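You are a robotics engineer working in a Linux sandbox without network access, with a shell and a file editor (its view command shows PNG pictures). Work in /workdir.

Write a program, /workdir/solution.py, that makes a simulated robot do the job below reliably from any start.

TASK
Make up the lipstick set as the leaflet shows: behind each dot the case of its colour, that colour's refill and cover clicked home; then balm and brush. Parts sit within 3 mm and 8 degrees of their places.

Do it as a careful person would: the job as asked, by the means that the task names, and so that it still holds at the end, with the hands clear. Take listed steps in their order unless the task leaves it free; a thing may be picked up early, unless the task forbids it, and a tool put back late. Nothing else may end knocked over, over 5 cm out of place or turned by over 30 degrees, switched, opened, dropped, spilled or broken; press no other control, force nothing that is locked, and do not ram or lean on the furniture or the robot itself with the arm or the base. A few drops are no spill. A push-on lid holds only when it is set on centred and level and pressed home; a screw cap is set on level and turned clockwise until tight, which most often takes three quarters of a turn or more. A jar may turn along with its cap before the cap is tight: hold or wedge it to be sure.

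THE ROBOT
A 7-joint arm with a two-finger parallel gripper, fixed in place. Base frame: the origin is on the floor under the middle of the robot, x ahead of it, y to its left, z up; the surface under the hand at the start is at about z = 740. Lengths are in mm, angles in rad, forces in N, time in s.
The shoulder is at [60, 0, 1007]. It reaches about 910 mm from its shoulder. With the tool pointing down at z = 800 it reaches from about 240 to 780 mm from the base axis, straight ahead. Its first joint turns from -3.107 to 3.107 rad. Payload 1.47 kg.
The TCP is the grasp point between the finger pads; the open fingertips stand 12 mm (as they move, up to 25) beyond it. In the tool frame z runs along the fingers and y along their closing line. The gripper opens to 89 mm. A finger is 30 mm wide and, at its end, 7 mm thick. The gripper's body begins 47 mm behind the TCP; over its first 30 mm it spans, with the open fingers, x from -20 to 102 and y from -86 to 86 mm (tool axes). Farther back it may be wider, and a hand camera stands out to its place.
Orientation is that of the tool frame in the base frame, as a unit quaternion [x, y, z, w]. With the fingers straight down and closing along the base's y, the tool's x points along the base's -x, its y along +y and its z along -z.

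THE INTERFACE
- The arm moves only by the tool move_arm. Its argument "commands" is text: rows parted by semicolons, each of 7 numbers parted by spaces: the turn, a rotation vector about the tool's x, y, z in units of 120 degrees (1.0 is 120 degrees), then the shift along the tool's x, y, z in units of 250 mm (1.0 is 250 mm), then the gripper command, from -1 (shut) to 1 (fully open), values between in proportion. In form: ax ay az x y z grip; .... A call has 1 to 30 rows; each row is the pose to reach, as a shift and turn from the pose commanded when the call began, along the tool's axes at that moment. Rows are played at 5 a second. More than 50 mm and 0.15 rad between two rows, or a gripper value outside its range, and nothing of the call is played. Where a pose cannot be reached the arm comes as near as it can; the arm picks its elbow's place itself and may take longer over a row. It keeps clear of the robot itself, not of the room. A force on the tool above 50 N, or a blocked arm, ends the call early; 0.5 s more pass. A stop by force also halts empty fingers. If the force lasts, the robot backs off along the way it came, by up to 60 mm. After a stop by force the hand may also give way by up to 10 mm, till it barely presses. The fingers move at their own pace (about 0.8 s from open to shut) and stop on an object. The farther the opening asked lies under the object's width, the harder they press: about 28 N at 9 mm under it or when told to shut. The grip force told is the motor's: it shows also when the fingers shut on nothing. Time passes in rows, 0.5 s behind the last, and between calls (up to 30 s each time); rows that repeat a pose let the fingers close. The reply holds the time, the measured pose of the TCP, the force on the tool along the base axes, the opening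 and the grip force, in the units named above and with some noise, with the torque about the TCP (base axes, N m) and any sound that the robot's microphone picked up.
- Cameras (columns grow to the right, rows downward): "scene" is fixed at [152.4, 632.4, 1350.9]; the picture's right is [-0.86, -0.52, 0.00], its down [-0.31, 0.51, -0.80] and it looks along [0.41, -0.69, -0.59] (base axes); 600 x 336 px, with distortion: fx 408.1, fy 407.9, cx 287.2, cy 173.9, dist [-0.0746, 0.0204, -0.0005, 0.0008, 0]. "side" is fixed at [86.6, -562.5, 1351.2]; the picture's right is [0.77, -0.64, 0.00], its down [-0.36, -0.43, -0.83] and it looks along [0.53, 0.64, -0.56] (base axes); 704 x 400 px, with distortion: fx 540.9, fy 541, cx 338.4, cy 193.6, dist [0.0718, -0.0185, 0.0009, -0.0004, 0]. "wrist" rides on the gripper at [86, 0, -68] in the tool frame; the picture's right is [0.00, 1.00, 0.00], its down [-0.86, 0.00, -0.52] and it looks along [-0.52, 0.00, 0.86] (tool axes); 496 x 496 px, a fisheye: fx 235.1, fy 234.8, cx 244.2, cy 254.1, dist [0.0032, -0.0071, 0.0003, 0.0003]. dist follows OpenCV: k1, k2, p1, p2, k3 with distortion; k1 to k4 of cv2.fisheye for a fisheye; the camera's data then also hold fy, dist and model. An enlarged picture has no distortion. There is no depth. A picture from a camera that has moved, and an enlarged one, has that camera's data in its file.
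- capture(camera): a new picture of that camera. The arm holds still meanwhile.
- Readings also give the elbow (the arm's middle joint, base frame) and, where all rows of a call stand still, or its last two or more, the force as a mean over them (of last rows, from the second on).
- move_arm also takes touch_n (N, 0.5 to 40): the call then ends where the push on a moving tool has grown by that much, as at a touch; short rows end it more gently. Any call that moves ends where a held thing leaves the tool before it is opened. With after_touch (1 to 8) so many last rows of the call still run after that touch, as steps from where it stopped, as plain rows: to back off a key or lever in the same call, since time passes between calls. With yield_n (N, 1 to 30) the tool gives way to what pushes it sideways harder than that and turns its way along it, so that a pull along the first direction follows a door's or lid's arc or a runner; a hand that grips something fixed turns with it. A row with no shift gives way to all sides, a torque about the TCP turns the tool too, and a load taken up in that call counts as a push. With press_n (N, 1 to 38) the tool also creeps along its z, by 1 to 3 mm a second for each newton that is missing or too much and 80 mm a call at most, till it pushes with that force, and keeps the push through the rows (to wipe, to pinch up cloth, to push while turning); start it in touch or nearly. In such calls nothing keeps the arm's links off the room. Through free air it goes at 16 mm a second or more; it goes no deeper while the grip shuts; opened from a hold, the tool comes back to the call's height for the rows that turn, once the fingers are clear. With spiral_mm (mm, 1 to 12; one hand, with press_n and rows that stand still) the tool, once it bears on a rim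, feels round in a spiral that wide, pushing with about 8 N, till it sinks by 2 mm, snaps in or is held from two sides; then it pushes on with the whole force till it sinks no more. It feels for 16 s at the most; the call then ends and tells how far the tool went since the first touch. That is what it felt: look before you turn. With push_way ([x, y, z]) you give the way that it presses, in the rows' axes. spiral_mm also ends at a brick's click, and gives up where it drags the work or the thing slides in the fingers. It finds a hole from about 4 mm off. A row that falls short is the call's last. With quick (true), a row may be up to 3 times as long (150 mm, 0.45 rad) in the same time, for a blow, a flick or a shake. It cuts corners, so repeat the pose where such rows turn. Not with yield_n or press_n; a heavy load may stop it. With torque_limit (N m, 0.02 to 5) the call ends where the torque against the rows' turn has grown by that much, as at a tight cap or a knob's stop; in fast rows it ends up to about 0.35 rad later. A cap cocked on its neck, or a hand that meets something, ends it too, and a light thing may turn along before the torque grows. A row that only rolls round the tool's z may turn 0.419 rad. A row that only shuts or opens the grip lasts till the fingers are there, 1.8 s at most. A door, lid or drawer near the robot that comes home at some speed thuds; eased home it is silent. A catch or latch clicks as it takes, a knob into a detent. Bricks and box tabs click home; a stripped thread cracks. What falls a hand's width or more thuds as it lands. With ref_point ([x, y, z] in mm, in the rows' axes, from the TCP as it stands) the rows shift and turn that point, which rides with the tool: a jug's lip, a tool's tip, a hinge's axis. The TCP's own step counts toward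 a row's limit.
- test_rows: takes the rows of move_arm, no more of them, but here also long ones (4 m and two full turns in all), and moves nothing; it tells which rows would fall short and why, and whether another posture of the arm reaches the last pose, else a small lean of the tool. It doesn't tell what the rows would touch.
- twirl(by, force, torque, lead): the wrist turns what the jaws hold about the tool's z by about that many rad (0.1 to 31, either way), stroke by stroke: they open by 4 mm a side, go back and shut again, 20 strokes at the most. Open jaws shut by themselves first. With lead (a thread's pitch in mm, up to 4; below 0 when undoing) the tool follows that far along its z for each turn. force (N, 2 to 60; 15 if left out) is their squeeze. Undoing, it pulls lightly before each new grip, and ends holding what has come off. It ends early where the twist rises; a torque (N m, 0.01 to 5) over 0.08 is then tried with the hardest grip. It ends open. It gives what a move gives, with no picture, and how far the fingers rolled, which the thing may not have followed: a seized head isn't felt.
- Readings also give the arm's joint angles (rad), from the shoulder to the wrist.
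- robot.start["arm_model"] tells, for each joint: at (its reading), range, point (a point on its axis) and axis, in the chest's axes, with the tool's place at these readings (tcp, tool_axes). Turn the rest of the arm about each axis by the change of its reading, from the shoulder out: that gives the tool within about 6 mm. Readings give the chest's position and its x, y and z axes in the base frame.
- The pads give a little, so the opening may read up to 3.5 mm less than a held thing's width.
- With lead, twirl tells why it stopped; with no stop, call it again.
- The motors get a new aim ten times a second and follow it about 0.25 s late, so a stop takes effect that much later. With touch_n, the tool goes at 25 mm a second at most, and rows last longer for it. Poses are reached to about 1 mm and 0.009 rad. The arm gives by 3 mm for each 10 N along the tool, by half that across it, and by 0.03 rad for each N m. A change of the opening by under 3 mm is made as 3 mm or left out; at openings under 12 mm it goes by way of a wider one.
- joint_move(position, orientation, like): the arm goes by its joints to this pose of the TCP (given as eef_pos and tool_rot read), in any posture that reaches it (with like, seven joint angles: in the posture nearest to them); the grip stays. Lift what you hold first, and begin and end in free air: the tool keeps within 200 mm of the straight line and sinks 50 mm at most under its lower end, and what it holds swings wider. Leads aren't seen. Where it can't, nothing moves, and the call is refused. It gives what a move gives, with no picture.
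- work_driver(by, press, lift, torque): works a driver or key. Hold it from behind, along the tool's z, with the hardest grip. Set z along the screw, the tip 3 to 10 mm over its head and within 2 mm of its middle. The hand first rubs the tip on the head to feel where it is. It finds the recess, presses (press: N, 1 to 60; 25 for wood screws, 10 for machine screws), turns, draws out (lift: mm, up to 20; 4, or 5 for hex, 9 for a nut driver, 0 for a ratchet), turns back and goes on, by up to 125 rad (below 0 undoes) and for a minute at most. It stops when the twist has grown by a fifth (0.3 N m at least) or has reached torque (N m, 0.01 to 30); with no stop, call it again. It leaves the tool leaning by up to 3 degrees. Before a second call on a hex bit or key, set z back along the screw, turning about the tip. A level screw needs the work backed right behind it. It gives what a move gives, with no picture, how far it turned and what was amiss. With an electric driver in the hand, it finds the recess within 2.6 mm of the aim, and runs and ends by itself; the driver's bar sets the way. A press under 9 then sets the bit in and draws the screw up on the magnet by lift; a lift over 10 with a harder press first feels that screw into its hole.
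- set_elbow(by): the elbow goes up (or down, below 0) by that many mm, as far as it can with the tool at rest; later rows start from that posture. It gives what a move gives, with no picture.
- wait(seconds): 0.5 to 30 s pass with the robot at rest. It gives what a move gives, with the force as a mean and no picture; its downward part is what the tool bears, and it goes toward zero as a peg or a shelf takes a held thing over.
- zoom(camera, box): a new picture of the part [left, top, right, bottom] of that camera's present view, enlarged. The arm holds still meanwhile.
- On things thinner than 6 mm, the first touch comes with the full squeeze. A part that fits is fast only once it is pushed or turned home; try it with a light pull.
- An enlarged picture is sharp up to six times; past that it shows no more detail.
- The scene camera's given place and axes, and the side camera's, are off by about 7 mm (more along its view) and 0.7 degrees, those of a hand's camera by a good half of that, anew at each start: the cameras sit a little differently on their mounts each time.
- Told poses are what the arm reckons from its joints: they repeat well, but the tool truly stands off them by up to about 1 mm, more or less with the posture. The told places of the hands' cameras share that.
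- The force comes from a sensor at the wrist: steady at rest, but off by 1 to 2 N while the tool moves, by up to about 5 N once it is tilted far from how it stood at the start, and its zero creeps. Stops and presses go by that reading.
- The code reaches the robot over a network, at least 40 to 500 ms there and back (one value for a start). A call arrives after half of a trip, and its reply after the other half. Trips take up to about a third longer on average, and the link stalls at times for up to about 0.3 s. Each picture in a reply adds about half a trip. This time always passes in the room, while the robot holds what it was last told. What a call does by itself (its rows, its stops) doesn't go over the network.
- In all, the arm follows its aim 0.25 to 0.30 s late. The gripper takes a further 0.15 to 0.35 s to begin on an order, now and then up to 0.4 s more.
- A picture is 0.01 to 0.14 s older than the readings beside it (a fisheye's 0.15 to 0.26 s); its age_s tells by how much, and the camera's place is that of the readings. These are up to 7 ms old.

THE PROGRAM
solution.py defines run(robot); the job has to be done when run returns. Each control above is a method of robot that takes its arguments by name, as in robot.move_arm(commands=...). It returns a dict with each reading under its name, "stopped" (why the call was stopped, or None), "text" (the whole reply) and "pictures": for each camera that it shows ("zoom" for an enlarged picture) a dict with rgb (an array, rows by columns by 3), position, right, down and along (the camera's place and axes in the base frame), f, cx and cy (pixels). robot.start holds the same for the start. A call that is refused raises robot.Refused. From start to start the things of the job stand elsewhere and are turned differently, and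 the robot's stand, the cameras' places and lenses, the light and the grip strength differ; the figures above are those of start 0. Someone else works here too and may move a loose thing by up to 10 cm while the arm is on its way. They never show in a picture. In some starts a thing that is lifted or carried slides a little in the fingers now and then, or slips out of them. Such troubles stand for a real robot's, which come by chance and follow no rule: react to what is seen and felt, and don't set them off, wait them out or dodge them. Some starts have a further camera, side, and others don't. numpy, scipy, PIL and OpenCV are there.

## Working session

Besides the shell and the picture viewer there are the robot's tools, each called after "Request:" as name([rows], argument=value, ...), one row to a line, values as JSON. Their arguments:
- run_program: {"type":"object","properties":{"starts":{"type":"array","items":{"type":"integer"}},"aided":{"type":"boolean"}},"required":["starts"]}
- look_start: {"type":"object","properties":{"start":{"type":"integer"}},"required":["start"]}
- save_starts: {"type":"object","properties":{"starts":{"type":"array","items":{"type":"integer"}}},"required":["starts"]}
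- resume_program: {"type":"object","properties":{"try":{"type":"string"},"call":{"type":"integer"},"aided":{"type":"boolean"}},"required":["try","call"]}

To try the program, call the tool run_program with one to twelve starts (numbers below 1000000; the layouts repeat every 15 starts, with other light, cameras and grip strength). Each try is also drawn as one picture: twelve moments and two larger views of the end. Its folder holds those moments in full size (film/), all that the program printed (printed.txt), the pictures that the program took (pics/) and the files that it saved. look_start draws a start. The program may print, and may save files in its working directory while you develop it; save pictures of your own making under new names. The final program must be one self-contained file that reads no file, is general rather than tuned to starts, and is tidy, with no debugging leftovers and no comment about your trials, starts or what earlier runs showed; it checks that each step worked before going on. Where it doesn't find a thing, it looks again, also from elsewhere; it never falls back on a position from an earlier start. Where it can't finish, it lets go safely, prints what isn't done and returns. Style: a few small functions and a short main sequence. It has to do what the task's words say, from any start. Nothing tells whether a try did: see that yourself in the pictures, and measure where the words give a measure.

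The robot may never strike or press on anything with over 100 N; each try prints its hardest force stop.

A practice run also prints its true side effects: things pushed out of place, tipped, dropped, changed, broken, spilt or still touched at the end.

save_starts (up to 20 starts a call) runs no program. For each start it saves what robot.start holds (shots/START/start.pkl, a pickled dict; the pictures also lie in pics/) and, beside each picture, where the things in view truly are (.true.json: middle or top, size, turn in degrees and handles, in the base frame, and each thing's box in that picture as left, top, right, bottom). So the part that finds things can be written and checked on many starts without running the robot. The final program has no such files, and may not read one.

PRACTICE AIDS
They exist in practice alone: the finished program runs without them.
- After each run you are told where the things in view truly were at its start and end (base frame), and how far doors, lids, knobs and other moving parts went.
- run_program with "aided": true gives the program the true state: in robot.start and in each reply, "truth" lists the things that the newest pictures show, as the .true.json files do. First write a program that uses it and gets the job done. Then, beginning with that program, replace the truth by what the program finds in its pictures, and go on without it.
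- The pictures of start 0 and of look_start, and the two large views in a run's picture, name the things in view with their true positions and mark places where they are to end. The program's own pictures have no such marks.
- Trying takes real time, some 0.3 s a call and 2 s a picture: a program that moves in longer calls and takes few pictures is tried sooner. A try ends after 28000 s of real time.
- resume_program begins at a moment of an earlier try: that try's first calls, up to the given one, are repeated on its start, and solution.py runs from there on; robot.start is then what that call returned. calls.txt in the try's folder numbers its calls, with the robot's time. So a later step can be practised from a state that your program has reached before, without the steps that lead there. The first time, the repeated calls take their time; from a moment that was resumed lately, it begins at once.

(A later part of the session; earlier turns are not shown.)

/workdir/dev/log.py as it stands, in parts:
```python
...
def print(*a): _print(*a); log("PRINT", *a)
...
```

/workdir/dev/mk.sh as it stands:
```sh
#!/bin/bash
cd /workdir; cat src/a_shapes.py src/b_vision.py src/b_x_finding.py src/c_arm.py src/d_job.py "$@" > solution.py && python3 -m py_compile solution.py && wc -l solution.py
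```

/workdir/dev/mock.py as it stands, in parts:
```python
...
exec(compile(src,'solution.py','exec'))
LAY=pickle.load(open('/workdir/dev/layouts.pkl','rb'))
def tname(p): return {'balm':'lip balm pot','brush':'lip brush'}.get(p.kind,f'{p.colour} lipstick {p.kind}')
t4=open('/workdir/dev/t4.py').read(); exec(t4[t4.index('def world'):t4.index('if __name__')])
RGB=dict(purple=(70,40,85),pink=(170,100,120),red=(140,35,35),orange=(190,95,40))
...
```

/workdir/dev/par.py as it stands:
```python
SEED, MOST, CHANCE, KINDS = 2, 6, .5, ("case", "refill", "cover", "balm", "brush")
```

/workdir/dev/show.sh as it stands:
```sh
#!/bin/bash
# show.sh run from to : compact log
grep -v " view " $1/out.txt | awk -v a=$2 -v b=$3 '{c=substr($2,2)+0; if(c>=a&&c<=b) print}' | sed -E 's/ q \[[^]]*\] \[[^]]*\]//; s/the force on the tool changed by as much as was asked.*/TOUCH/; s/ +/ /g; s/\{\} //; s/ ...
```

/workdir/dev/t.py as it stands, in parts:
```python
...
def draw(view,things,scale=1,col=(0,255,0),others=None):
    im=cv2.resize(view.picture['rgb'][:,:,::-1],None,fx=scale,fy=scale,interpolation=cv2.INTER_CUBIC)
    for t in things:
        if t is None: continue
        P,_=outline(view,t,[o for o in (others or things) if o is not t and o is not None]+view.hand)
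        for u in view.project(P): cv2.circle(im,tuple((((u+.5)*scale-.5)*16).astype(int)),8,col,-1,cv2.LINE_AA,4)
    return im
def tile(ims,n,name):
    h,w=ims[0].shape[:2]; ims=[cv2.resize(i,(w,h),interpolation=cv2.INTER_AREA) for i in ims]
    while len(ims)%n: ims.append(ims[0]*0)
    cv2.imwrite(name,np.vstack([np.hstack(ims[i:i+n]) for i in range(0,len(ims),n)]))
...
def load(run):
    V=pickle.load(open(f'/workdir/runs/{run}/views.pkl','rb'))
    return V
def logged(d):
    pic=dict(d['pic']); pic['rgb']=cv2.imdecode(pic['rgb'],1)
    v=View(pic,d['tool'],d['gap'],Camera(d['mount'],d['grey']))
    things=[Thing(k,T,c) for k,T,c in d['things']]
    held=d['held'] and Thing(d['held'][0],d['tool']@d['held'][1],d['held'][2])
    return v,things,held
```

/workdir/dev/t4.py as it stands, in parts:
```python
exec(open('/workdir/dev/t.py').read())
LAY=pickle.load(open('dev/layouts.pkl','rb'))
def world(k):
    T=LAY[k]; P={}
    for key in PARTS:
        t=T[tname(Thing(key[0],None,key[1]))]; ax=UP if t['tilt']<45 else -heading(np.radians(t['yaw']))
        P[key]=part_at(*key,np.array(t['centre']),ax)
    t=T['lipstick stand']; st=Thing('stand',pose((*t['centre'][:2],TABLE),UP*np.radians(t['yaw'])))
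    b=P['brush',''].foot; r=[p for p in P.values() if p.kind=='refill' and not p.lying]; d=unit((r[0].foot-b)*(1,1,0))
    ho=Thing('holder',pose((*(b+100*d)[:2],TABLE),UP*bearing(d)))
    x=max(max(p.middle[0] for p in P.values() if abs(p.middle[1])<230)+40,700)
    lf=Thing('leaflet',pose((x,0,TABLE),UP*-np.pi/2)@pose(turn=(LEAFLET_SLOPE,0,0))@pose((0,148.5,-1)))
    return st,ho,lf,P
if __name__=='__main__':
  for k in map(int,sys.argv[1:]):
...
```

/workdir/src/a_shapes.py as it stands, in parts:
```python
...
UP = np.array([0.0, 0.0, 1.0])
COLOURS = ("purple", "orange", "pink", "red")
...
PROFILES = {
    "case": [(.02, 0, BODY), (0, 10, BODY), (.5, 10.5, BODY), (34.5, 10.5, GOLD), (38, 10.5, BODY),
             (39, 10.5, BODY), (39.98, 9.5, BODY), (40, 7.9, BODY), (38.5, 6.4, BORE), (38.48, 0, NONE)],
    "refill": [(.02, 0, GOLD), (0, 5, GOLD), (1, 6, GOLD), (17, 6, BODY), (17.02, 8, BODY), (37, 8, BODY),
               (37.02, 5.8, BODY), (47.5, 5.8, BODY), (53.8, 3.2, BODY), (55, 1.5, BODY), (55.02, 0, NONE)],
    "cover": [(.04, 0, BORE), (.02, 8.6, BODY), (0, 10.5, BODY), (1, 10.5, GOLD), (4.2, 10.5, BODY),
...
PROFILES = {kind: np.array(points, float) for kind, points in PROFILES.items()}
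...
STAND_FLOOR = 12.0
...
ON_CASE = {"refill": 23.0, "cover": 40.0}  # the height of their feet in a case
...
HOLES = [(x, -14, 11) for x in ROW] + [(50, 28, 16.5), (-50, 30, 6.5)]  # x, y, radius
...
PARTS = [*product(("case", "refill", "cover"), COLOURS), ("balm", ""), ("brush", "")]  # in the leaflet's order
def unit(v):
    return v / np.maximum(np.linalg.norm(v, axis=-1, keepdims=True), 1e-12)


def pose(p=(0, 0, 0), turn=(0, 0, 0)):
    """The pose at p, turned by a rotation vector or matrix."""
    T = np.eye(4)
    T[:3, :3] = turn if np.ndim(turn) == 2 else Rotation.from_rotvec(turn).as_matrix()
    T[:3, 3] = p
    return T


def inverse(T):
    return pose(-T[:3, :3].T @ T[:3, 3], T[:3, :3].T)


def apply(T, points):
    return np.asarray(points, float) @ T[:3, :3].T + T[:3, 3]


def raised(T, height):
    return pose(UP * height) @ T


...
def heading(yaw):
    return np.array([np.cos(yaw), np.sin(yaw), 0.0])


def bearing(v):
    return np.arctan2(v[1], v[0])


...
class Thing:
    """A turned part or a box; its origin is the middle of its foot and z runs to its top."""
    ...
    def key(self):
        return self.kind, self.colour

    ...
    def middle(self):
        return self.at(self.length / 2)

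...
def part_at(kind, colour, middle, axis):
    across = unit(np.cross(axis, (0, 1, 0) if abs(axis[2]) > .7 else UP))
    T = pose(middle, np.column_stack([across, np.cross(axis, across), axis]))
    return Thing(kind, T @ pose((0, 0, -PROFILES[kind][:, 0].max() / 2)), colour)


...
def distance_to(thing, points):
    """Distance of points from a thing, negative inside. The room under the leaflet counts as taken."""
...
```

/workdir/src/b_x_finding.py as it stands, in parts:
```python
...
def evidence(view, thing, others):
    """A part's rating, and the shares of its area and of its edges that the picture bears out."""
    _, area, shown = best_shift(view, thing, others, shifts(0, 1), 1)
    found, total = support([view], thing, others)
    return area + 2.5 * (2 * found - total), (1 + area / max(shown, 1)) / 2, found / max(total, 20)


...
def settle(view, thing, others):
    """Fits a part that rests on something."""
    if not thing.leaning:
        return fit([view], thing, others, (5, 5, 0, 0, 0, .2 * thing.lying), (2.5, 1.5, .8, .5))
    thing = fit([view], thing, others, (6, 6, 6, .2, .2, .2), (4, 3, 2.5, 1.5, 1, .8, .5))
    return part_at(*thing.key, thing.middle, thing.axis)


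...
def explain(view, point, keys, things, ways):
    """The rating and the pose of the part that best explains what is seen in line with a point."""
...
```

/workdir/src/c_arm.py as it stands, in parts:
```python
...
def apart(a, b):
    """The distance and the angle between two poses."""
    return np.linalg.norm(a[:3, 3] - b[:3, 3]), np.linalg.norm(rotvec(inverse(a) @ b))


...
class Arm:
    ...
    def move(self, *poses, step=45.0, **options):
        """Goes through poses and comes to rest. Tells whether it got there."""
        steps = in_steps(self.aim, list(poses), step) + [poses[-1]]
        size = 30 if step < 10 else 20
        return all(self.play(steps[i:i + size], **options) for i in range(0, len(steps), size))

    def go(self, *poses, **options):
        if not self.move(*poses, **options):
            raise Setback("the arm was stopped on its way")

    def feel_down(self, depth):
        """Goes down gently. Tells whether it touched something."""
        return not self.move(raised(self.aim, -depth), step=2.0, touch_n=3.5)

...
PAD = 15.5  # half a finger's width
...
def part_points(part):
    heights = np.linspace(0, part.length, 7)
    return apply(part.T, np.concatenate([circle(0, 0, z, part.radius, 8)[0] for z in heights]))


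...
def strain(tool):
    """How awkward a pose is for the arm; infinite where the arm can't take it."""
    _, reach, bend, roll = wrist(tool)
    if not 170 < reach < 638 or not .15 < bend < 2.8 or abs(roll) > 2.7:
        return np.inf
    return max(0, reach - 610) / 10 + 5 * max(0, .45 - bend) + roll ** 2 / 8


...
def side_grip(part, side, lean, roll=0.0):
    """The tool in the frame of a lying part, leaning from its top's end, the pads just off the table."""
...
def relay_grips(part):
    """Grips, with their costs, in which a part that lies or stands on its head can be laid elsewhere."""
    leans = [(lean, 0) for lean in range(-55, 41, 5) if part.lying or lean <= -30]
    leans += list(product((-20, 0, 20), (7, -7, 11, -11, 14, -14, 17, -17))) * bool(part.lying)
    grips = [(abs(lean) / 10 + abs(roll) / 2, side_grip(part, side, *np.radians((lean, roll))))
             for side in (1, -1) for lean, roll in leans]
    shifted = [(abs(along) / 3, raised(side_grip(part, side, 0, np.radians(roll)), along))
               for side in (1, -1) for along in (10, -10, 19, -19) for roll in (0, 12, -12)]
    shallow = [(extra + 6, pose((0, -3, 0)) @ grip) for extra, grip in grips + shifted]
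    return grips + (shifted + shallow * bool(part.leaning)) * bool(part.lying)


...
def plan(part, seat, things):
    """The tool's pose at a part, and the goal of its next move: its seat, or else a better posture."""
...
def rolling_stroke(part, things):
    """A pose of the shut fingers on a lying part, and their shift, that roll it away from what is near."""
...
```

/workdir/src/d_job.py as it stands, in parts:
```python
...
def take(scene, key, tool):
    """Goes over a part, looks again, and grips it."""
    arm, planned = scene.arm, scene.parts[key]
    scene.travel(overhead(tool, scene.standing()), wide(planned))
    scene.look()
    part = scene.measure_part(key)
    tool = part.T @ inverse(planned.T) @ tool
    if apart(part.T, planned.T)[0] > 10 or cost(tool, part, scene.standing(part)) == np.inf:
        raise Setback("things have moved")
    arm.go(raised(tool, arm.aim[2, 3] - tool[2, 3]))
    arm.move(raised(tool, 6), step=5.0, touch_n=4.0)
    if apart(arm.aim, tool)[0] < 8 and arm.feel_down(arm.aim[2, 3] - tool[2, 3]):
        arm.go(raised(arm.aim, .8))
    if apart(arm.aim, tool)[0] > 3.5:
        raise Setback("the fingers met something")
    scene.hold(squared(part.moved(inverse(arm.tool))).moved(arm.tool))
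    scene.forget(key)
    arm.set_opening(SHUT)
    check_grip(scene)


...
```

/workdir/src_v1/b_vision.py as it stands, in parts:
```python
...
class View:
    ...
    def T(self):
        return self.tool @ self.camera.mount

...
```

```bash
cd /workdir && python3 - <<'E'
def sub(f,a,b):
    s=open(f).read(); assert s.count(a)==1,(f,a,s.count(a)); open(f,'w').write(s.replace(a,b))
F='src/c_arm.py'
sub(F,'''    shifted = [(abs(along) / 3, raised(side_grip(part, side, 0, np.radians(roll)), along))
               for side in (1, -1) for along in (10, -10, 19, -19) for roll in (0, 12, -12)]
''','''    offsets = [way * (part.length / 2 + PAD - held) for way in (1, -1) for held in (27, 19, 14, 11, 8.5)]
    shifted = [(abs(along) / 3, raised(side_grip(part, side, 0, np.radians(roll)), along))
               for side in (1, -1) for along in offsets for roll in (0, 12, -12)]
''')
sub(F,'''    return max(0, reach - 610) / 10 + 5 * max(0, .45 - bend) + roll ** 2 / 8''','''    return max(0, reach - 610) / 10 + 5 * max(0, .45 - bend) + roll ** 2 / 8 + 3 * abs(tool[2, 1])''')
F='src/d_job.py'
sub(F,'''    arm.go(raised(tool, arm.aim[2, 3] - tool[2, 3]))
    arm.move(raised(tool, 6), step=5.0, touch_n=4.0)
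    if apart(arm.aim, tool)[0] < 8 and arm.feel_down(arm.aim[2, 3] - tool[2, 3]):
        arm.go(raised(arm.aim, .8))
''','''    back = unit(UP - tool[:3, 1] * tool[2, 1])  # upward between the pads
    near = pose(back * min(30, arm.aim[2, 3] - tool[2, 3])) @ tool
    arm.go(raised(near, arm.aim[2, 3] - near[2, 3]))
    if arm.move(near, pose(back * 6) @ tool, step=5.0, touch_n=4.0) and not arm.move(tool, step=2.0, touch_n=3.5):
        arm.go(raised(arm.aim, .8))
''')
E
sed -n '/^def world/,/^if __name__/p' dev/t4.py; cat > dev/t7.py <<'E'
exec(open('/workdir/dev/t.py').read())
LAY=pickle.load(open('/workdir/dev/layouts.pkl','rb'))
t4=open('/workdir/dev/t4.py').read(); exec(t4[t4.index('def world'):t4.index('if __name__')])
rng=np.random.default_rng(int(sys.argv[1])); N=int(sys.argv[2]); res={}
for n in range(N):
    k=rng.integers(15); st,ho,lf,P=world(k)
    idx=rng.choice([*range(13)]); key=PARTS[idx]; del P[key]
    for q in PARTS[:idx]:
        x,y,_=HOLES[COLOURS.index(q[1]) if q[1] else 4]
        P[q]=Thing(q[0],pose(apply(st.T,(x,y,STAND_FLOOR+ON_CASE.get(q[0],0)))),q[1])
    things=[st,ho,lf,*P.values()]; r=PROFILES[key[0]][:,1].max(); mode=rng.choice(['top','wall'])
    for _ in range(3000):
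        ax=heading(rng.uniform(0,6.3))
        if mode=='top': p=part_at(*key,apply(st.T,(rng.uniform(-95,95),rng.uniform(-50,50),30+r)),ax)
        else:
            t=[st,ho][rng.integers(2)]; p=part_at(*key,apply(t.T,(rng.uniform(-150,150),rng.uniform(-90,90),r)),ax)
        pts=part_points(p); d=min(distance_to(t,pts).min() for t in things if mode=='wall' or t is not st)
        if 0<d<2 or (mode=='top' and idx==0 and d>0): break
    try: tool,goal=plan(p,None,things); out='grip'
    except Blocked:
        try: rolling_stroke(p,things); out='roll'
        except Setback:
            out='STUCK'; l=apply(inverse(st.T if mode=='top' else t.T),p.middle)
            print(k,key,mode,l.round(),np.degrees(bearing(st.T[:3,:3].T@p.axis if mode=='top' else t.T[:3,:3].T@p.axis)).round(),p.middle.round(),[(t.name,round(distance_to(t,pts).min())) for t in things if distance_to(t,pts).min()<20],flush=True)
    res[mode,out]=res.get((mode,out),0)+1
print(sorted((str(k),v) for k,v in res.items()))
E
(timeout 550 python3 dev/t7.py 1 110 > /tmp/a.txt 2>&1 & timeout 550 python3 dev/t7.py 2 110 > /tmp/b.txt 2>&1; wait; cat /tmp/a.txt /tmp/b.txt | sed 's/np.str_//g')
```

```text
def world(k):
    T=LAY[k]; P={}
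    for key in PARTS:
        t=T[tname(Thing(key[0],None,key[1]))]; ax=UP if t['tilt']<45 else -heading(np.radians(t['yaw']))
        P[key]=part_at(*key,np.array(t['centre']),ax)
    t=T['lipstick stand']; st=Thing('stand',pose((*t['centre'][:2],TABLE),UP*np.radians(t['yaw'])))
    b=P['brush',''].foot; r=[p for p in P.values() if p.kind=='refill' and not p.lying]; d=unit((r[0].foot-b)*(1,1,0))
    ho=Thing('holder',pose((*(b+100*d)[:2],TABLE),UP*bearing(d)))
    x=max(max(p.middle[0] for p in P.values() if abs(p.middle[1])<230)+40,700)
    lf=Thing('leaflet',pose((x,0,TABLE),UP*-np.pi/2)@pose(turn=(LEAFLET_SLOPE,0,0))@pose((0,148.5,-1)))
    return st,ho,lf,P
if __name__=='__main__':
5 ('case', 'pink') top [ 47. -14.  40.] -101.0 [ 473. -111.  780.] [('stand', 0), ('purple case', 7), ('orange case', 1)]
4 ('cover', 'purple') top [44.  2. 40.] 133.0 [456.  13. 780.] [('stand', 0), ('purple case', 0), ('orange case', 4), ('purple refill', 3), ('orange refill', 6)]
13 ('cover', 'red') top [ 55. -30.  41.] 163.0 [407.  26. 780.] [('stand', 0), ('purple case', 0), ('orange case', 0), ('purple refill', 3), ('orange refill', 3), ('purple cover', 5), ('orange cover', 2)]
1 ('cover', 'orange') top [-46. -20.  40.] -66.0 [483. -55. 780.] [('stand', 0), ('pink case', 1), ('red case', 3), ('pink refill', 4), ('red refill', 6)]
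12 ('refill', 'orange') top [-45. -19.  38.] -58.0 [449.  -8. 778.] [('stand', 0), ('pink case', 2), ('red case', 4)]
6 ('case', 'pink') wall [-37. -54.  10.] 113.0 [ 746. -349.  750.] [('holder', 2)]
10 ('refill', 'purple') wall [ 31. -41.   8.] -2.0 [ 706. -194.  748.] [('holder', 2), ('leaflet', 0)]
2 ('cover', 'orange') top [ 56. -23.  40.] 120.0 [636.  56. 780.] [('stand', 0), ('purple case', 0), ('orange case', 1), ('purple refill', 3), ('orange refill', 4), ('purple cover', 5)]
[("(('top'), 'STUCK')", 6), ("(('top'), 'grip')", 50), ("(('top'), 'roll')", 8), ("(('wall'), 'STUCK')", 2), ("(('wall'), 'grip')", 33), ("(('wall'), 'roll')", 11)]
14 ('cover', 'orange') wall [-54. -56.  10.] 108.0 [ 708. -450.  750.] [('holder', 1)]
6 ('case', 'red') wall [-149.   11.   10.] 159.0 [ 674. -456.  750.] [('holder', 2)]
4 ('refill', 'purple') top [ 45. -20.  38.] 49.0 [460.  34. 778.] [('stand', 0), ('purple case', 1), ('orange case', 0)]
7 ('cover', 'orange') top [ 6. -0. 40.] 33.0 [ 408. -141.  780.] [('stand', 0), ('orange case', 1), ('pink case', 1), ('orange refill', 4), ('pink refill', 3)]
10 ('refill', 'red') top [-61. -38.  38.] 161.0 [703.  51. 778.] [('stand', 0), ('leaflet', 12), ('pink case', 16), ('red case', 1), ('pink refill', 19)]
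[("(('top'), 'STUCK')", 3), ("(('top'), 'grip')", 38), ("(('top'), 'roll')", 13), ("(('wall'), 'STUCK')", 2), ("(('wall'), 'grip')", 41), ("(('wall'), 'roll')", 13)]
```

```bash
cd /workdir && dev/mk.sh dev/log.py dev/par.py dev/drop.py; timeout 500 python3 dev/t4.py 0 1 2 3 4 5 6 7 8 9 10 11 12 13 14 2>&1 | tail -18 | cut -c1-200
```

```text
1779 solution.py
0 8 s: orange refill UP c 0.7 0.7 p -30 60 r 0 n 23 15 | purple cover UP c 0.3 0.7 p -40 50 r 0 n 25 33 | red cover UP c 1.5 1.3 p 45 -45 r 0 n 9 21
1 9 s: pink refill UP c 1.2 0.7 p -30 60 r 0 n 24 18 | purple cover c 0.0 0.1 p 8 8 r 0 n 14 11 | orange cover LAY c 0.1 0.4 p 5 5 r 0 n 7 16 | orange cover UP c 0.7 1.2 p 45 -45 r 0 n 27 28 | red cov
2 8 s: purple refill c 0.7 0.0 p 8 8 r 0 n 13 11 | orange refill c 1.2 0.0 p 8 8 r 0 n 9 9 | pink refill c 1.5 0.0 p 8 8 r 0 n 15 15 | red refill c 0.0 0.0 p 8 8 r 0 n 11 12 | purple cover LAY c 0.9 0
3 7 s: orange refill LAY c 0.0 0.3 p 0 0 r 0 n 5 16 | orange refill UP c 0.1 0.7 p -40 50 r 0 n 27 29 | purple cover c 0.9 0.2 p 15 15 r 0 n 14 13 | red cover UP c 0.1 0.8 p -40 50 r 0 n 9 15
4 6 s: 
5 8 s: orange cover UP c 1.9 0.7 p -30 60 r 0 n 14 25 | brush c 2.0 0.1 p 0 0 r 0 n 11 11
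6 7 s: purple refill c 0.2 0.0 p 8 8 r 0 n 12 9 | pink refill LAY c 4.6 0.6 p 35 35 r 0 n 14 12 | pink refill UP c 0.8 0.6 p -40 50 r 0 n 13 15 | brush c 0.9 0.7 p 15 15 r 0 n 11 15
7 7 s: orange cover LAY c 0.0 0.3 p 0 0 r 0 n 14 14 | orange cover UP c 0.1 0.8 p -40 50 r 0 n 8 15 | pink cover c 1.0 0.1 p 8 8 r 0 n 17 16
8 8 s: orange refill UP c 1.1 0.7 p -30 60 r 0 n 13 28 | pink refill c 2.2 0.0 p 0 0 r 0 n 12 10 | orange cover LAY c 0.0 0.4 p 5 5 r 0 n 8 14 | orange cover UP c 0.1 0.7 p -40 50 r 0 n 27 15 | balm c
9 6 s: orange refill UP c 0.9 0.8 p -30 60 r 0 n 7 17 | purple cover UP c 0.3 0.7 p -40 50 r 0 n 25 34 | pink cover c 0.5 0.0 p 8 8 r 0 n 11 10 | brush c 0.1 0.3 p 8 8 r 0 n 11 12
10 7 s: purple cover UP c 1.3 1.2 p 45 -45 r 0 n 14 22 | orange cover c 3.2 0.0 p 0 0 r 0 n 19 21 | red cover UP c 0.3 0.7 p -40 50 r 0 n 27 33
11 6 s: orange cover UP c 0.2 0.7 p -40 50 r 0 n 13 15 | balm c 0.5 0.5 p 15 15 r 0 n 15 15
12 6 s: pink cover UP c 0.6 1.3 p 45 -45 r 0 n 13 17
13 8 s: pink refill LAY c 5.7 1.3 p 0 0 r -14 n 16 7 | pink refill UP c 0.7 0.1 p 50 -40 r 0 n 28 15 | purple cover UP c 1.1 1.2 p 45 -45 r 0 n 12 22 | brush c 0.0 0.3 p 15 15 r 0 n 14 15
14 7 s: purple refill c 0.7 0.0 p 8 8 r 0 n 17 14 | orange refill LAY c 0.0 0.3 p 0 0 r 0 n 10 14 | orange refill UP c 0.1 0.7 p -40 50 r 0 n 27 15 | pink refill c 0.0 0.3 p 15 15 r 0 n 16 17 | red co
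```

Request:
run_program(starts=[6,7,10,12], aided=true)

```text
start 6: the program ran to its end; ended at 1071 s after 666 calls; force stops 0; side effects: none; picture: runs/016_start6/film.png
truly, at the start (base frame, mm): lipstick stand middle [552.0, -47.0, 755.0], turned -57.0 degrees; red lipstick case middle [483.0, 129.0, 760.0], turned -99.0 degrees; pink lipstick case middle [537.0, 151.0, 760.0], turned -121.0 degrees; orange lipstick case middle [463.0, 282.0, 760.0], turned -71.0 degrees; purple lipstick case middle [625.0, 126.0, 760.0], turned -60.0 degrees; lip brush middle [688.0, -408.0, 795.0], turned -93.0 degrees; lip balm pot middle [692.0, -14.0, 758.0], turned 107.0 degrees; red lipstick refill middle [696.0, -258.0, 775.0], turned -93.0 degrees; red lipstick cover middle [718.0, 208.0, 762.0], turned -90.0 degrees; pink lipstick refill middle [721.0, -500.0, 748.0], turned 161.0 degrees; pink lipstick cover middle [562.0, 277.0, 762.0], turned -121.0 degrees; orange lipstick refill middle [699.0, -209.0, 775.0], turned -93.0 degrees; orange lipstick cover middle [735.0, 87.0, 762.0], turned -101.0 degrees; purple lipstick refill middle [694.0, -308.0, 775.0], turned -93.0 degrees; purple lipstick cover middle [644.0, 288.0, 762.0], turned -120.0 degrees
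truly, at the end (base frame, mm): lipstick stand middle [552.0, -47.0, 755.0], turned -57.0 degrees; red lipstick case middle [500.0, 8.0, 772.0], turned 76.0 degrees; pink lipstick case middle [527.0, -33.0, 772.0], turned -166.0 degrees; orange lipstick case middle [554.0, -76.0, 772.0], turned -164.0 degrees; purple lipstick case middle [581.0, -118.0, 772.0], turned -88.0 degrees; lip brush middle [550.0, 11.0, 802.0], turned -18.0 degrees; lip balm pot middle [603.0, -73.0, 770.0], turned 137.0 degrees; red lipstick refill middle [500.0, 8.0, 803.0], turned 154.0 degrees; red lipstick cover middle [500.0, 8.0, 815.0], turned -119.0 degrees; pink lipstick refill middle [527.0, -33.0, 803.0], turned 146.0 degrees; pink lipstick cover middle [527.0, -33.0, 815.0], turned 134.0 degrees; orange lipstick refill middle [554.0, -76.0, 803.0], turned -49.0 degrees; orange lipstick cover middle [554.0, -76.0, 815.0], turned -146.0 degrees; purple lipstick refill middle [581.0, -118.0, 803.0], turned -48.0 degrees; purple lipstick cover middle [581.0, -118.0, 815.0], turned -165.0 degrees
he red refill is wedged in
c320 no grip reaches the red refill
c320 no grip reaches the pink refill
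c320 no grip reaches the pink cover
c320 the red refill is wedged in
c322 no grip reaches the red refill
c322 no grip reaches the pink refill
c322 no grip reaches the pink cover
c322 the red refill is wedged in
Giving up for now: the red refill is wedged in
c322 no grip reaches the pink refill
c322 no grip reaches the pink cover
c322 no grip reaches the red refill
c322 the pink refill is wedged in
c324 no grip reaches the pink refill
c324 no grip reaches the pink cover
c324 no grip reaches the red refill
c324 the pink refill is wedged in
c326 no grip reaches the pink refill
c326 no grip reaches the pink cover
c326 no grip reaches the red refill
c326 the pink refill is wedged in
c328 no grip reaches the pink refill
c328 no grip reaches the pink cover
c328 no grip reaches the red refill
c328 the pink refill is wedged in
c330 no grip reaches the pink refill
c330 no grip reaches the pink cover
c330 no grip reaches the red refill
c330 the pink refill is wedged in
Giving up for now: the pink refill is wedged in
c330 no grip reaches the red refill
c330 no grip reaches the pink refill
c330 no grip reaches the pink cover
c330 the red refill is wedged in
c332 no grip reaches the red refill
c332 no grip reaches the pink refill
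c332 no grip reaches the pink cover
c332 the red refill is wedged in
c334 no grip reaches the red refill
c334 no grip reaches the pink refill
c334 no grip reaches the pink cover
c334 the red refill is wedged in
c336 no grip reaches the red refill
c336 no grip reaches the pink refill
c336 no grip reaches the pink cover
c336 the red refill is wedged in
c338 no grip reaches the red refill
c338 no grip reaches the pink refill
c338 no grip reaches the pink cover
c338 the red refill is wedged in
Giving up for now: the red refill is wedged in
c433 no grip reaches the pink refill
c433 no grip reaches the pink cover
c436 it is not where it was
c439 no grip reaches the pink refill
c439 no grip reaches the pink cover
c446 it is not in the fingers
c450 no grip reaches the pink refill
c450 no grip reaches the pink cover
c457 it is not in the fingers
c461 no grip reaches the pink refill
c461 no grip reaches the pink cover
c468 it is not in the fingers
c472 no grip reaches the pink refill
c472 no grip reaches the pink cover
c475 things have moved
Giving up for now: things have moved
c482 it is not in the fingers
The set is made up.
clock 1071 cpu 195 views 207

start 7: the program ran to its end; ended at 1086 s after 704 calls; force stops 0; side effects: none; picture: runs/016_start7/film.png
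truly, at the start (base frame, mm): lipstick stand middle [408.0, -135.0, 755.0], turned -89.0 degrees; red lipstick case middle [490.0, 386.0, 760.0], turned -77.0 degrees; pink lipstick case middle [466.0, 167.0, 760.0], turned -86.0 degrees; orange lipstick case middle [611.0, 417.0, 760.0], turned -98.0 degrees; purple lipstick case middle [687.0, 234.0, 760.0], turned -98.0 degrees; lip brush middle [617.0, -167.0, 795.0], turned -68.0 degrees; lip balm pot middle [514.0, -257.0, 758.0], turned 156.0 degrees; red lipstick refill middle [561.0, -28.0, 775.0], turned -68.0 degrees; red lipstick cover middle [637.0, 331.0, 762.0], turned -70.0 degrees; pink lipstick refill middle [599.0, -121.0, 775.0], turned -68.0 degrees; pink lipstick cover middle [697.0, 342.0, 762.0], turned -101.0 degrees; orange lipstick refill middle [543.0, 18.0, 775.0], turned -68.0 degrees; orange lipstick cover middle [525.0, 243.0, 750.0], turned -148.0 degrees; purple lipstick refill middle [580.0, -75.0, 775.0], turned -68.0 degrees; purple lipstick cover middle [561.0, 455.0, 762.0], turned -109.0 degrees; refill holder middle [580.0, -75.0, 752.0], turned -68.0 degrees
truly, at the end (base frame, mm): lipstick stand middle [407.0, -135.0, 755.0], turned -88.0 degrees; red lipstick case middle [390.0, -60.0, 772.0], turned -11.0 degrees; pink lipstick case middle [392.0, -110.0, 772.0], turned -162.0 degrees; orange lipstick case middle [394.0, -160.0, 772.0], turned 172.0 degrees; purple lipstick case middle [396.0, -210.0, 772.0], turned -76.0 degrees; lip brush middle [435.0, -84.0, 802.0], turned -53.0 degrees; lip balm pot middle [437.0, -184.0, 770.0], turned -174.0 degrees; red lipstick refill middle [390.0, -60.0, 803.0], turned -122.0 degrees; red lipstick cover middle [390.0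, -60.0, 815.0], turned -161.0 degrees; pink lipstick refill middle [392.0, -110.0, 803.0], turned -175.0 degrees; pink lipstick cover middle [392.0, -110.0, 815.0], turned 132.0 degrees; orange lipstick refill middle [394.0, -160.0, 803.0], turned -83.0 degrees; orange lipstick cover middle [394.0, -160.0, 815.0], turned 26.0 degrees; purple lipstick refill middle [396.0, -210.0, 803.0], turned 138.0 degrees; purple lipstick cover middle [396.0, -210.0, 815.0], turned 63.0 degrees; refill holder middle [579.0, -75.0, 752.0], turned -68.0 degrees
c44 things have moved
c66 things have moved
c139 TEST DROP red case
c201 it is not in its seat
c214 TEST DROP purple refill
c289 TEST DROP pink refill
c390 the arm was stopped on its way
c422 the arm was stopped on its way
c454 it is not in the fingers
c544 TEST DROP orange cover
c582 TEST DROP pink cover
The set is made up.
clock 1086 cpu 92 views 201

start 10: the program ran to its end; ended at 1252 s after 796 calls; force stops 0; side effects: none; picture: runs/016_start10/film.png
truly, at the start (base frame, mm): lipstick stand middle [634.0, 73.0, 755.0], turned 130.0 degrees; red lipstick case middle [517.0, 284.0, 760.0], turned -99.0 degrees; pink lipstick case middle [491.0, 125.0, 760.0], turned -99.0 degrees; orange lipstick case middle [531.0, 327.0, 760.0], turned -93.0 degrees; purple lipstick case middle [591.0, 219.0, 760.0], turned 142.0 degrees; lip brush middle [648.0, -319.0, 795.0], turned -98.0 degrees; lip balm pot middle [452.0, 46.0, 758.0], turned -9.0 degrees; red lipstick refill middle [667.0, -170.0, 775.0], turned -98.0 degrees; red lipstick cover middle [642.0, 277.0, 750.0], turned -17.0 degrees; pink lipstick refill middle [654.0, -269.0, 775.0], turned -98.0 degrees; pink lipstick cover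 middle [578.0, 280.0, 762.0], turned -83.0 degrees; orange lipstick refill middle [674.0, -121.0, 775.0], turned -98.0 degrees; orange lipstick cover middle [719.0, 241.0, 762.0], turned -93.0 degrees; purple lipstick refill middle [661.0, -220.0, 775.0], turned -98.0 degrees; purple lipstick cover middle [650.0, 370.0, 750.0], turned 9.0 degrees; refill holder middle [661.0, -220.0, 752.0], turned -98.0 degrees
truly, at the end (base frame, mm): lipstick stand middle [634.0, 73.0, 755.0], turned 130.0 degrees; red lipstick case middle [693.0, 25.0, 772.0], turned -145.0 degrees; pink lipstick case middle [661.0, 63.0, 772.0], turned 152.0 degrees; orange lipstick case middle [629.0, 101.0, 772.0], turned -170.0 degrees; purple lipstick case middle [597.0, 140.0, 772.0], turned -168.0 degrees; lip brush middle [642.0, 15.0, 802.0], turned -28.0 degrees; lip balm pot middle [584.0, 97.0, 781.0], turned 26.0 degrees; red lipstick refill middle [693.0, 25.0, 803.0], turned -97.0 degrees; red lipstick cover middle [633.0, 137.0, 780.0], turned 16.0 degrees; pink lipstick refill middle [661.0, 63.0, 803.0], turned -172.0 degrees; pink lipstick cover middle [661.0, 63.0, 815.0], turned -127.0 degrees; orange lipstick refill middle [629.0, 101.0, 803.0], turned -55.0 degrees; orange lipstick cover middle [629.0, 101.0, 815.0], turned 175.0 degrees; purple lipstick refill middle [597.0, 140.0, 803.0], turned -23.0 degrees; purple lipstick cover middle [597.0, 140.0, 815.0], turned 74.0 degrees; refill holder middle [660.0, -220.0, 752.0], turned -97.0 degrees
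 no grip reaches the balm
c612 no grip reaches the red cover
c612 the balm is wedged in
c614 no grip reaches the balm
c614 no grip reaches the red cover
c614 the balm is wedged in
c616 no grip reaches the balm
c616 no grip reaches the red cover
c616 the balm is wedged in
c618 no grip reaches the balm
c618 no grip reaches the red cover
c618 the balm is wedged in
c620 no grip reaches the balm
c620 no grip reaches the red cover
c620 the balm is wedged in
Giving up for now: the balm is wedged in
c643 the arm was stopped on its way
c649 no grip reaches the red cover
c649 no grip reaches the balm
c658 no grip reaches the red cover
c658 no grip reaches the balm
c667 no grip reaches the red cover
c667 no grip reaches the balm
c676 no grip reaches the red cover
c676 no grip reaches the balm
c685 no grip reaches the red cover
c685 no grip reaches the balm
c694 no grip reaches the red cover
c694 no grip reaches the balm
c703 no grip reaches the red cover
c703 no grip reaches the balm
c712 no grip reaches the red cover
c712 no grip reaches the balm
c721 no grip reaches the red cover
c721 no grip reaches the balm
c730 no grip reaches the red cover
c730 no grip reaches the balm
c739 no grip reaches the red cover
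c739 no grip reaches the balm
c748 no grip reaches the red cover
c748 no grip reaches the balm
c757 no grip reaches the red cover
c757 no grip reaches the balm
c766 no grip reaches the red cover
c766 no grip reaches the balm
c775 no grip reaches the balm
c775 no grip reaches the red cover
c775 the balm is wedged in
c777 no grip reaches the balm
c777 no grip reaches the red cover
c777 the balm is wedged in
c779 no grip reaches the balm
c779 no grip reaches the red cover
c779 the balm is wedged in
c781 no grip reaches the balm
c781 no grip reaches the red cover
c781 the balm is wedged in
c783 no grip reaches the balm
c783 no grip reaches the red cover
c783 the balm is wedged in
Giving up for now: the balm is wedged in
c783 no grip reaches the balm
c783 no grip reaches the red cover
c783 the balm is wedged in
c785 no grip reaches the balm
c785 no grip reaches the red cover
c785 the balm is wedged in
c787 no grip reaches the balm
c787 no grip reaches the red cover
c787 the balm is wedged in
c789 no grip reaches the balm
c789 no grip reaches the red cover
c789 the balm is wedged in
c791 no grip reaches the balm
c791 no grip reaches the red cover
c791 the balm is wedged in
Giving up for now: the balm is wedged in
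Not done: red cover, balm
clock 1252 cpu 314 views 279

start 12: the program ran to its end; ended at 1131 s after 602 calls; force stops 0; side effects: none; picture: runs/016_start12/film.png
truly, at the start (base frame, mm): lipstick stand middle [496.0, 7.0, 755.0], turned -4.0 degrees; red lipstick case middle [470.0, 348.0, 760.0], turned -76.0 degrees; pink lipstick case middle [529.0, 161.0, 760.0], turned -115.0 degrees; orange lipstick case middle [456.0, 307.0, 760.0], turned -84.0 degrees; purple lipstick case middle [578.0, 208.0, 760.0], turned 113.0 degrees; lip brush middle [490.0, -289.0, 795.0], turned -124.0 degrees; lip balm pot middle [443.0, 113.0, 758.0], turned -32.0 degrees; red lipstick refill middle [574.0, -164.0, 775.0], turned -124.0 degrees; red lipstick cover middle [698.0, 171.0, 762.0], turned -59.0 degrees; pink lipstick refill middle [518.0, -247.0, 775.0], turned -124.0 degrees; pink lipstick cover middle [661.0, 270.0, 750.0], turned 65.0 degrees; orange lipstick refill middle [602.0, -123.0, 775.0], turned -124.0 degrees; orange lipstick cover middle [603.0, 118.0, 762.0], turned -97.0 degrees; purple lipstick refill middle [546.0, -206.0, 775.0], turned -124.0 degrees; purple lipstick cover middle [630.0, 325.0, 762.0], turned -51.0 degrees; refill holder middle [546.0, -206.0, 752.0], turned -124.0 degrees
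truly, at the end (base frame, mm): lipstick stand middle [496.0, 7.0, 755.0], turned -4.0 degrees; red lipstick case middle [421.0, -1.0, 772.0], turned -130.0 degrees; pink lipstick case middle [470.0, -5.0, 772.0], turned -139.0 degrees; orange lipstick case middle [520.0, -9.0, 772.0], turned 20.0 degrees; purple lipstick case middle [571.0, -12.0, 772.0], turned 93.0 degrees; lip brush middle [449.0, 41.0, 802.0], turned -19.0 degrees; lip balm pot middle [549.0, 32.0, 770.0], turned 12.0 degrees; red lipstick refill middle [421.0, -1.0, 803.0], turned 176.0 degrees; red lipstick cover middle [421.0, -1.0, 815.0], turned -75.0 degrees; pink lipstick refill middle [470.0, -5.0, 803.0], turned -153.0 degrees; pink lipstick cover middle [470.0, -5.0, 815.0], turned -105.0 degrees; orange lipstick refill middle [521.0, -9.0, 803.0], turned -52.0 degrees; orange lipstick cover middle [521.0, -9.0, 815.0], turned -111.0 degrees; purple lipstick refill middle [571.0, -12.0, 803.0], turned -139.0 degrees; purple lipstick cover middle [571.0, -12.0, 815.0], turned 119.0 degrees; refill holder middle [546.0, -206.0, 752.0], turned -124.0 degrees
c42 things have moved
c48 it is not where it was
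c62 TEST DROP purple case
c95 TEST DROP orange case
c149 TEST DROP pink case
c233 TEST DROP orange refill
c335 TEST DROP red refill
c411 TEST DROP purple cover
The set is made up.
clock 1131 cpu 91 views 168
```

```bash
cd /workdir && dev/show.sh runs/016_start7 14 70 200 | grep -E "purple case|orange case|SETBACK" ; echo; dev/show.sh runs/016_start12 14 56 200 | grep -E "purple case|SETBACK"; echo; dev/show.sh runs/016_start7 186 206 200 | cut -c1-170
```

```text
 33.8 c19 seen purple case [685.98 234.21 760. ] [0. 0. 1.] True [1037.21 0.89 0.93] err [-1.02 0.21 0. ] tilt 0
 33.8 c21 seen orange case [609.93 416.8 760. ] [0. 0. 1.] True [797.35 0.85 0.94] err [-1.07 -0.2 0. ] tilt 0
 61.1 c40 == PLAN purple case [685.98 234.21 760. ] [15. -0. 0.] -> seat cost 0.0
 70.4 c43 seen purple case [720.45 275.06 757.38] [ 0.38 -0.05 0.93] True [842.28 0.96 0.92] err [-8.55 1.06 -2.62] tilt 0
 70.4 c44 seen purple case [720.74 275.02 757.28] [ 0.36 -0.05 0.93] True [870.82 0.97 0.97] err [-8.26 1.02 -2.72] tilt 0
 70.4 c44 SETBACK things have moved
 75.4 c46 == PLAN purple case [720.74 275.02 757.28] [-1. 9. 3.] (->, array([640., 200., 760.]), array([0., 0., 1.])) cost 0.4
 77.6 c49 seen purple case [723.3 274.56 762.09] [ 0.37 -0.04 0.93] True [720.35 0.87 0.91] err [-5.7 0.56 2.09] tilt 0
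 88.9 c57 grip purple case foot [-15.89 -0. 52.24] -> [-23.31 0.14 55.56] turn [-0. -6. -0.] [396.25 0.72 0.71] err [-5.39 -7.32 -6.58] tilt 22
 99.4 c62 == PLAN purple case [639.41 199.66 760. ] [15. -0. 0.] -> seat cost 0.0
 102.4 c65 seen purple case [646.27 214.39 760. ] [0. 0. 1.] True [862.32 0.87 0.82] err [-0.73 -0.61 0. ] tilt 0
 102.4 c66 seen purple case [646.32 214.59 760. ] [0. 0. 1.] True [864.91 0.88 0.81] err [-0.68 -0.41 0. ] tilt 0
 102.4 c66 SETBACK things have moved
 105.9 c68 == PLAN purple case [646.32 214.59 760. ] [15. -0. 0.] -> seat cost 0.0

 38.8 c19 seen purple case [578.07 207.55 760. ] [0. 0. 1.] True [1025.52 0.87 0.95] err [ 0.07 -0.45 0. ] tilt 0
 71.7 c38 == PLAN purple case [578.07 207.55 760. ] [15. -0. 0.] -> seat cost 0.0
 82.8 c41 seen purple case [491.89 204.06 758.02] [-0.65 -0.12 -0.75] True [477.38 0.88 0.66] err [11.89 2.06 -1.98] tilt 0
 82.8 c42 seen purple case [488.75 203.4 755.41] [-0.63 -0.12 -0.76] True [519.7 0.9 0.68] err [ 8.75 1.4 -4.59] tilt 0
 82.8 c42 SETBACK things have moved
 89.8 c44 == PLAN purple case [488.75 203.4 755.41] [172. -22. 15.] (->, array([400. , 220. , 750.5]), array([-0.54, 0.84, 0. ])) cost 1.2
 97.9 c48 seen purple case [486.91 200.67 754.98] [-0.3 0.07 -0.95] False [606.52 0.85 0.48] err [ 6.91 -1.33 -5.02] tilt 0
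 97.9 c48 SETBACK it is not where it was
 100.8 c51 seen purple case [481.75 202.14 760. ] [0. 0. 1.] True [1168.25 0.92 0.94] err [1.75 0.14 0. ] tilt 0
 100.8 c51 == PLAN purple case [481.75 202.14 760. ] [30. -0. 0.] -> seat cost 0.0
 110.3 c55 seen purple case [479.88 201.54 760. ] [0. 0. 1.] True [827.99 0.83 0.82] err [-0.12 -0.46 0. ] tilt 0

 282.5 c186 mv 2 {touch_n: 4.0} [391.5 -59.6 821.9] [-59.7 -0.1 -0.1] F [-0.1 -0.5 0.4] g 20.5 28.3 
 283.5 c187 mv 2 {touch_n: 4.0} [392. -60.9 822.2] [-59.7 -0.1 -0.1] F [-0.3 -0.5 0.3] g 20.5 27.9 
 284.9 c188 mv 13 {touch_n: 3.5} [392.1 -60.4 818.7] [-59.7 -0.3 -0. ] F [-0.3 0. 0.4] g 20.5 28.0 stopped in row 4: TOUCH
 285.9 c189 mv 2 [391.8 -60.2 826.7] [-59.7 -0.1 -0.1] F [ 0.1 -0.6 0.2] g 20.5 28.2 
 285.9 c190 grip red case foot [ 0.16 0.45 49.48] -> [ 0.17 0.47 49.48] turn [-0. 0. 0.] [706.18 0.79 0.82] err [-1.61 0.52 0.22] tilt 0
 285.9 c190 mouth [391.64 -60.13 770. ] stand [ 407.55 -134.75 740. ] foot [391.4 -60.53 777.22]
 288.2 c191 mv 3 {touch_n: 4.0} [392.8 -59.9 822.5] [-59.7 -0.1 -0.1] F [ 0. -0.6 0.5] g 20.5 28.1 
 289.2 c192 mv 2 {touch_n: 4.0} [391.6 -60.4 822.6] [-59.7 -0.1 -0.1] F [ 0. -0.5 0.1] g 20.5 27.9 
 290.2 c193 mv 2 {touch_n: 4.0} [392.4 -59.1 822.9] [-59.7 -0.1 -0.1] F [ 0.1 -0.7 0.1] g 20.5 27.6 
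 291.2 c194 mv 2 {touch_n: 4.0} [391.8 -60.3 822.4] [-59.7 -0.1 -0.1] F [-0.3 -0.9 0.1] g 20.5 28.1 
 292.5 c195 mv 13 {touch_n: 3.5} [392. -60.2 818.7] [-59.7 -0.1 -0.1] F [-0.4 -0.3 0.6] g 20.5 27.5 stopped in row 4: TOUCH
 310.7 c196 mv 5 {press_n: 7.0, spiral_mm: 3.0} [388.8 -59.8 801.5] [-56.2 0.1 0.2] F [3.4 0.4 5.2] g 20.5 28.0 
 311.9 c197 mv 3 [387.8 -59.6 806.2] [-56.2 0.1 0.3] F [ 5. 0.6 -1.4] g 20.5 27.9 
 313.3 c198 mv 4 {touch_n: 3.5} [387.9 -59.4 802.8] [-56.2 0.1 0.3] F [4.1 1.1 1.6] g 20.5 27.7 
 315.3 c199 mv 3 [387.9 -59.3 802.7] [-56.2 0.2 0.3] F [-0.2 -0.3 0.4] g 31.6 0.0 
 316.3 c200 mv 2 [385.2 -60.5 832.7] [-56.2 -0.5 -0.1] F [-0.5 -0.4 0.2] g 31.6 0.0 
 316.3 c201 seen red case [391.78 -60.56 771.98] [0. 0. 1.] False [-166.35 0.57 0.17] err [ 2.78 -0.56 -0.02] tilt 0
 316.3 c201 forget (case, red)
 316.3 c201 SETBACK it is not in its seat
 317.5 c202 mv 2 [385.1 -60.4 832.5] [-56.2 -0.5 -0.1] F [-0.4 -0.4 0.5] g 31.6 0.0 
 317.5 c204 seen red case [388.04 -59.5 772. ] [0. 0. 1.] True [631.01 0.76 0.9 ] err [-0.96 0.5 0. ] tilt 0
 317.5 c204 == PLAN purple refill [579.72 -75.15 774.51] [-30. -0. 0.] -> seat cost 0.0
 322.7 c205 mv 8 [578.8 -76. 841.5] [-30.1 -0.3 -0.1] F [-0.2 -0.3 0.3] g 26.4 0.0 
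```

```bash
cd /workdir && cat > dev/t6.py <<'E'
exec(open('/workdir/dev/t.py').read())
ims=[]
for run,c in (('016_start7',43),('016_start12',41)):
    d=[d for d in load(run) if d['calls']==c][0]; v,things,held=logged(d); point=d['args'][0]
    r,p=explain(v,point,[('case','purple')],things,postures)
    print(r,p.middle,p.axis,np.array(evidence(v,p,things)),d['truth']['purple lipstick case']['centre'],point,v.eye)
    q=settle(v,part_at('case','purple',np.array(d['truth']['purple lipstick case']['centre']),UP),things)
    print(q.middle,np.array(evidence(v,q,things)))
    ims+= [draw(v,[p],1.0,others=things+[p]),draw(v,[q],1.0,others=things+[q])]
tile(ims,4,'v/a.png')
E
python3 dev/t6.py
```

```text
-65.44868469238281 [719.18 275.73 760.  ] [ 0.  0. -1.] [-5.45  0.59  0.36] [729.0, 274.0, 760.0] [709.02 260.34 765.  ] [766.97 256.24 891.26]
[728.55 273.73 760.  ] [678.92   0.81   0.8 ]
182.8612518310547 [481.57 202.2  750.5 ] [-0.98 -0.19  0.  ] [182.86   0.69   0.36] [480.0, 202.0, 760.0] [512.23 202.43 765.  ] [658.43 223.78 894.01]
[479.24 201.54 760.  ] [1215.3     0.91    0.97]
```

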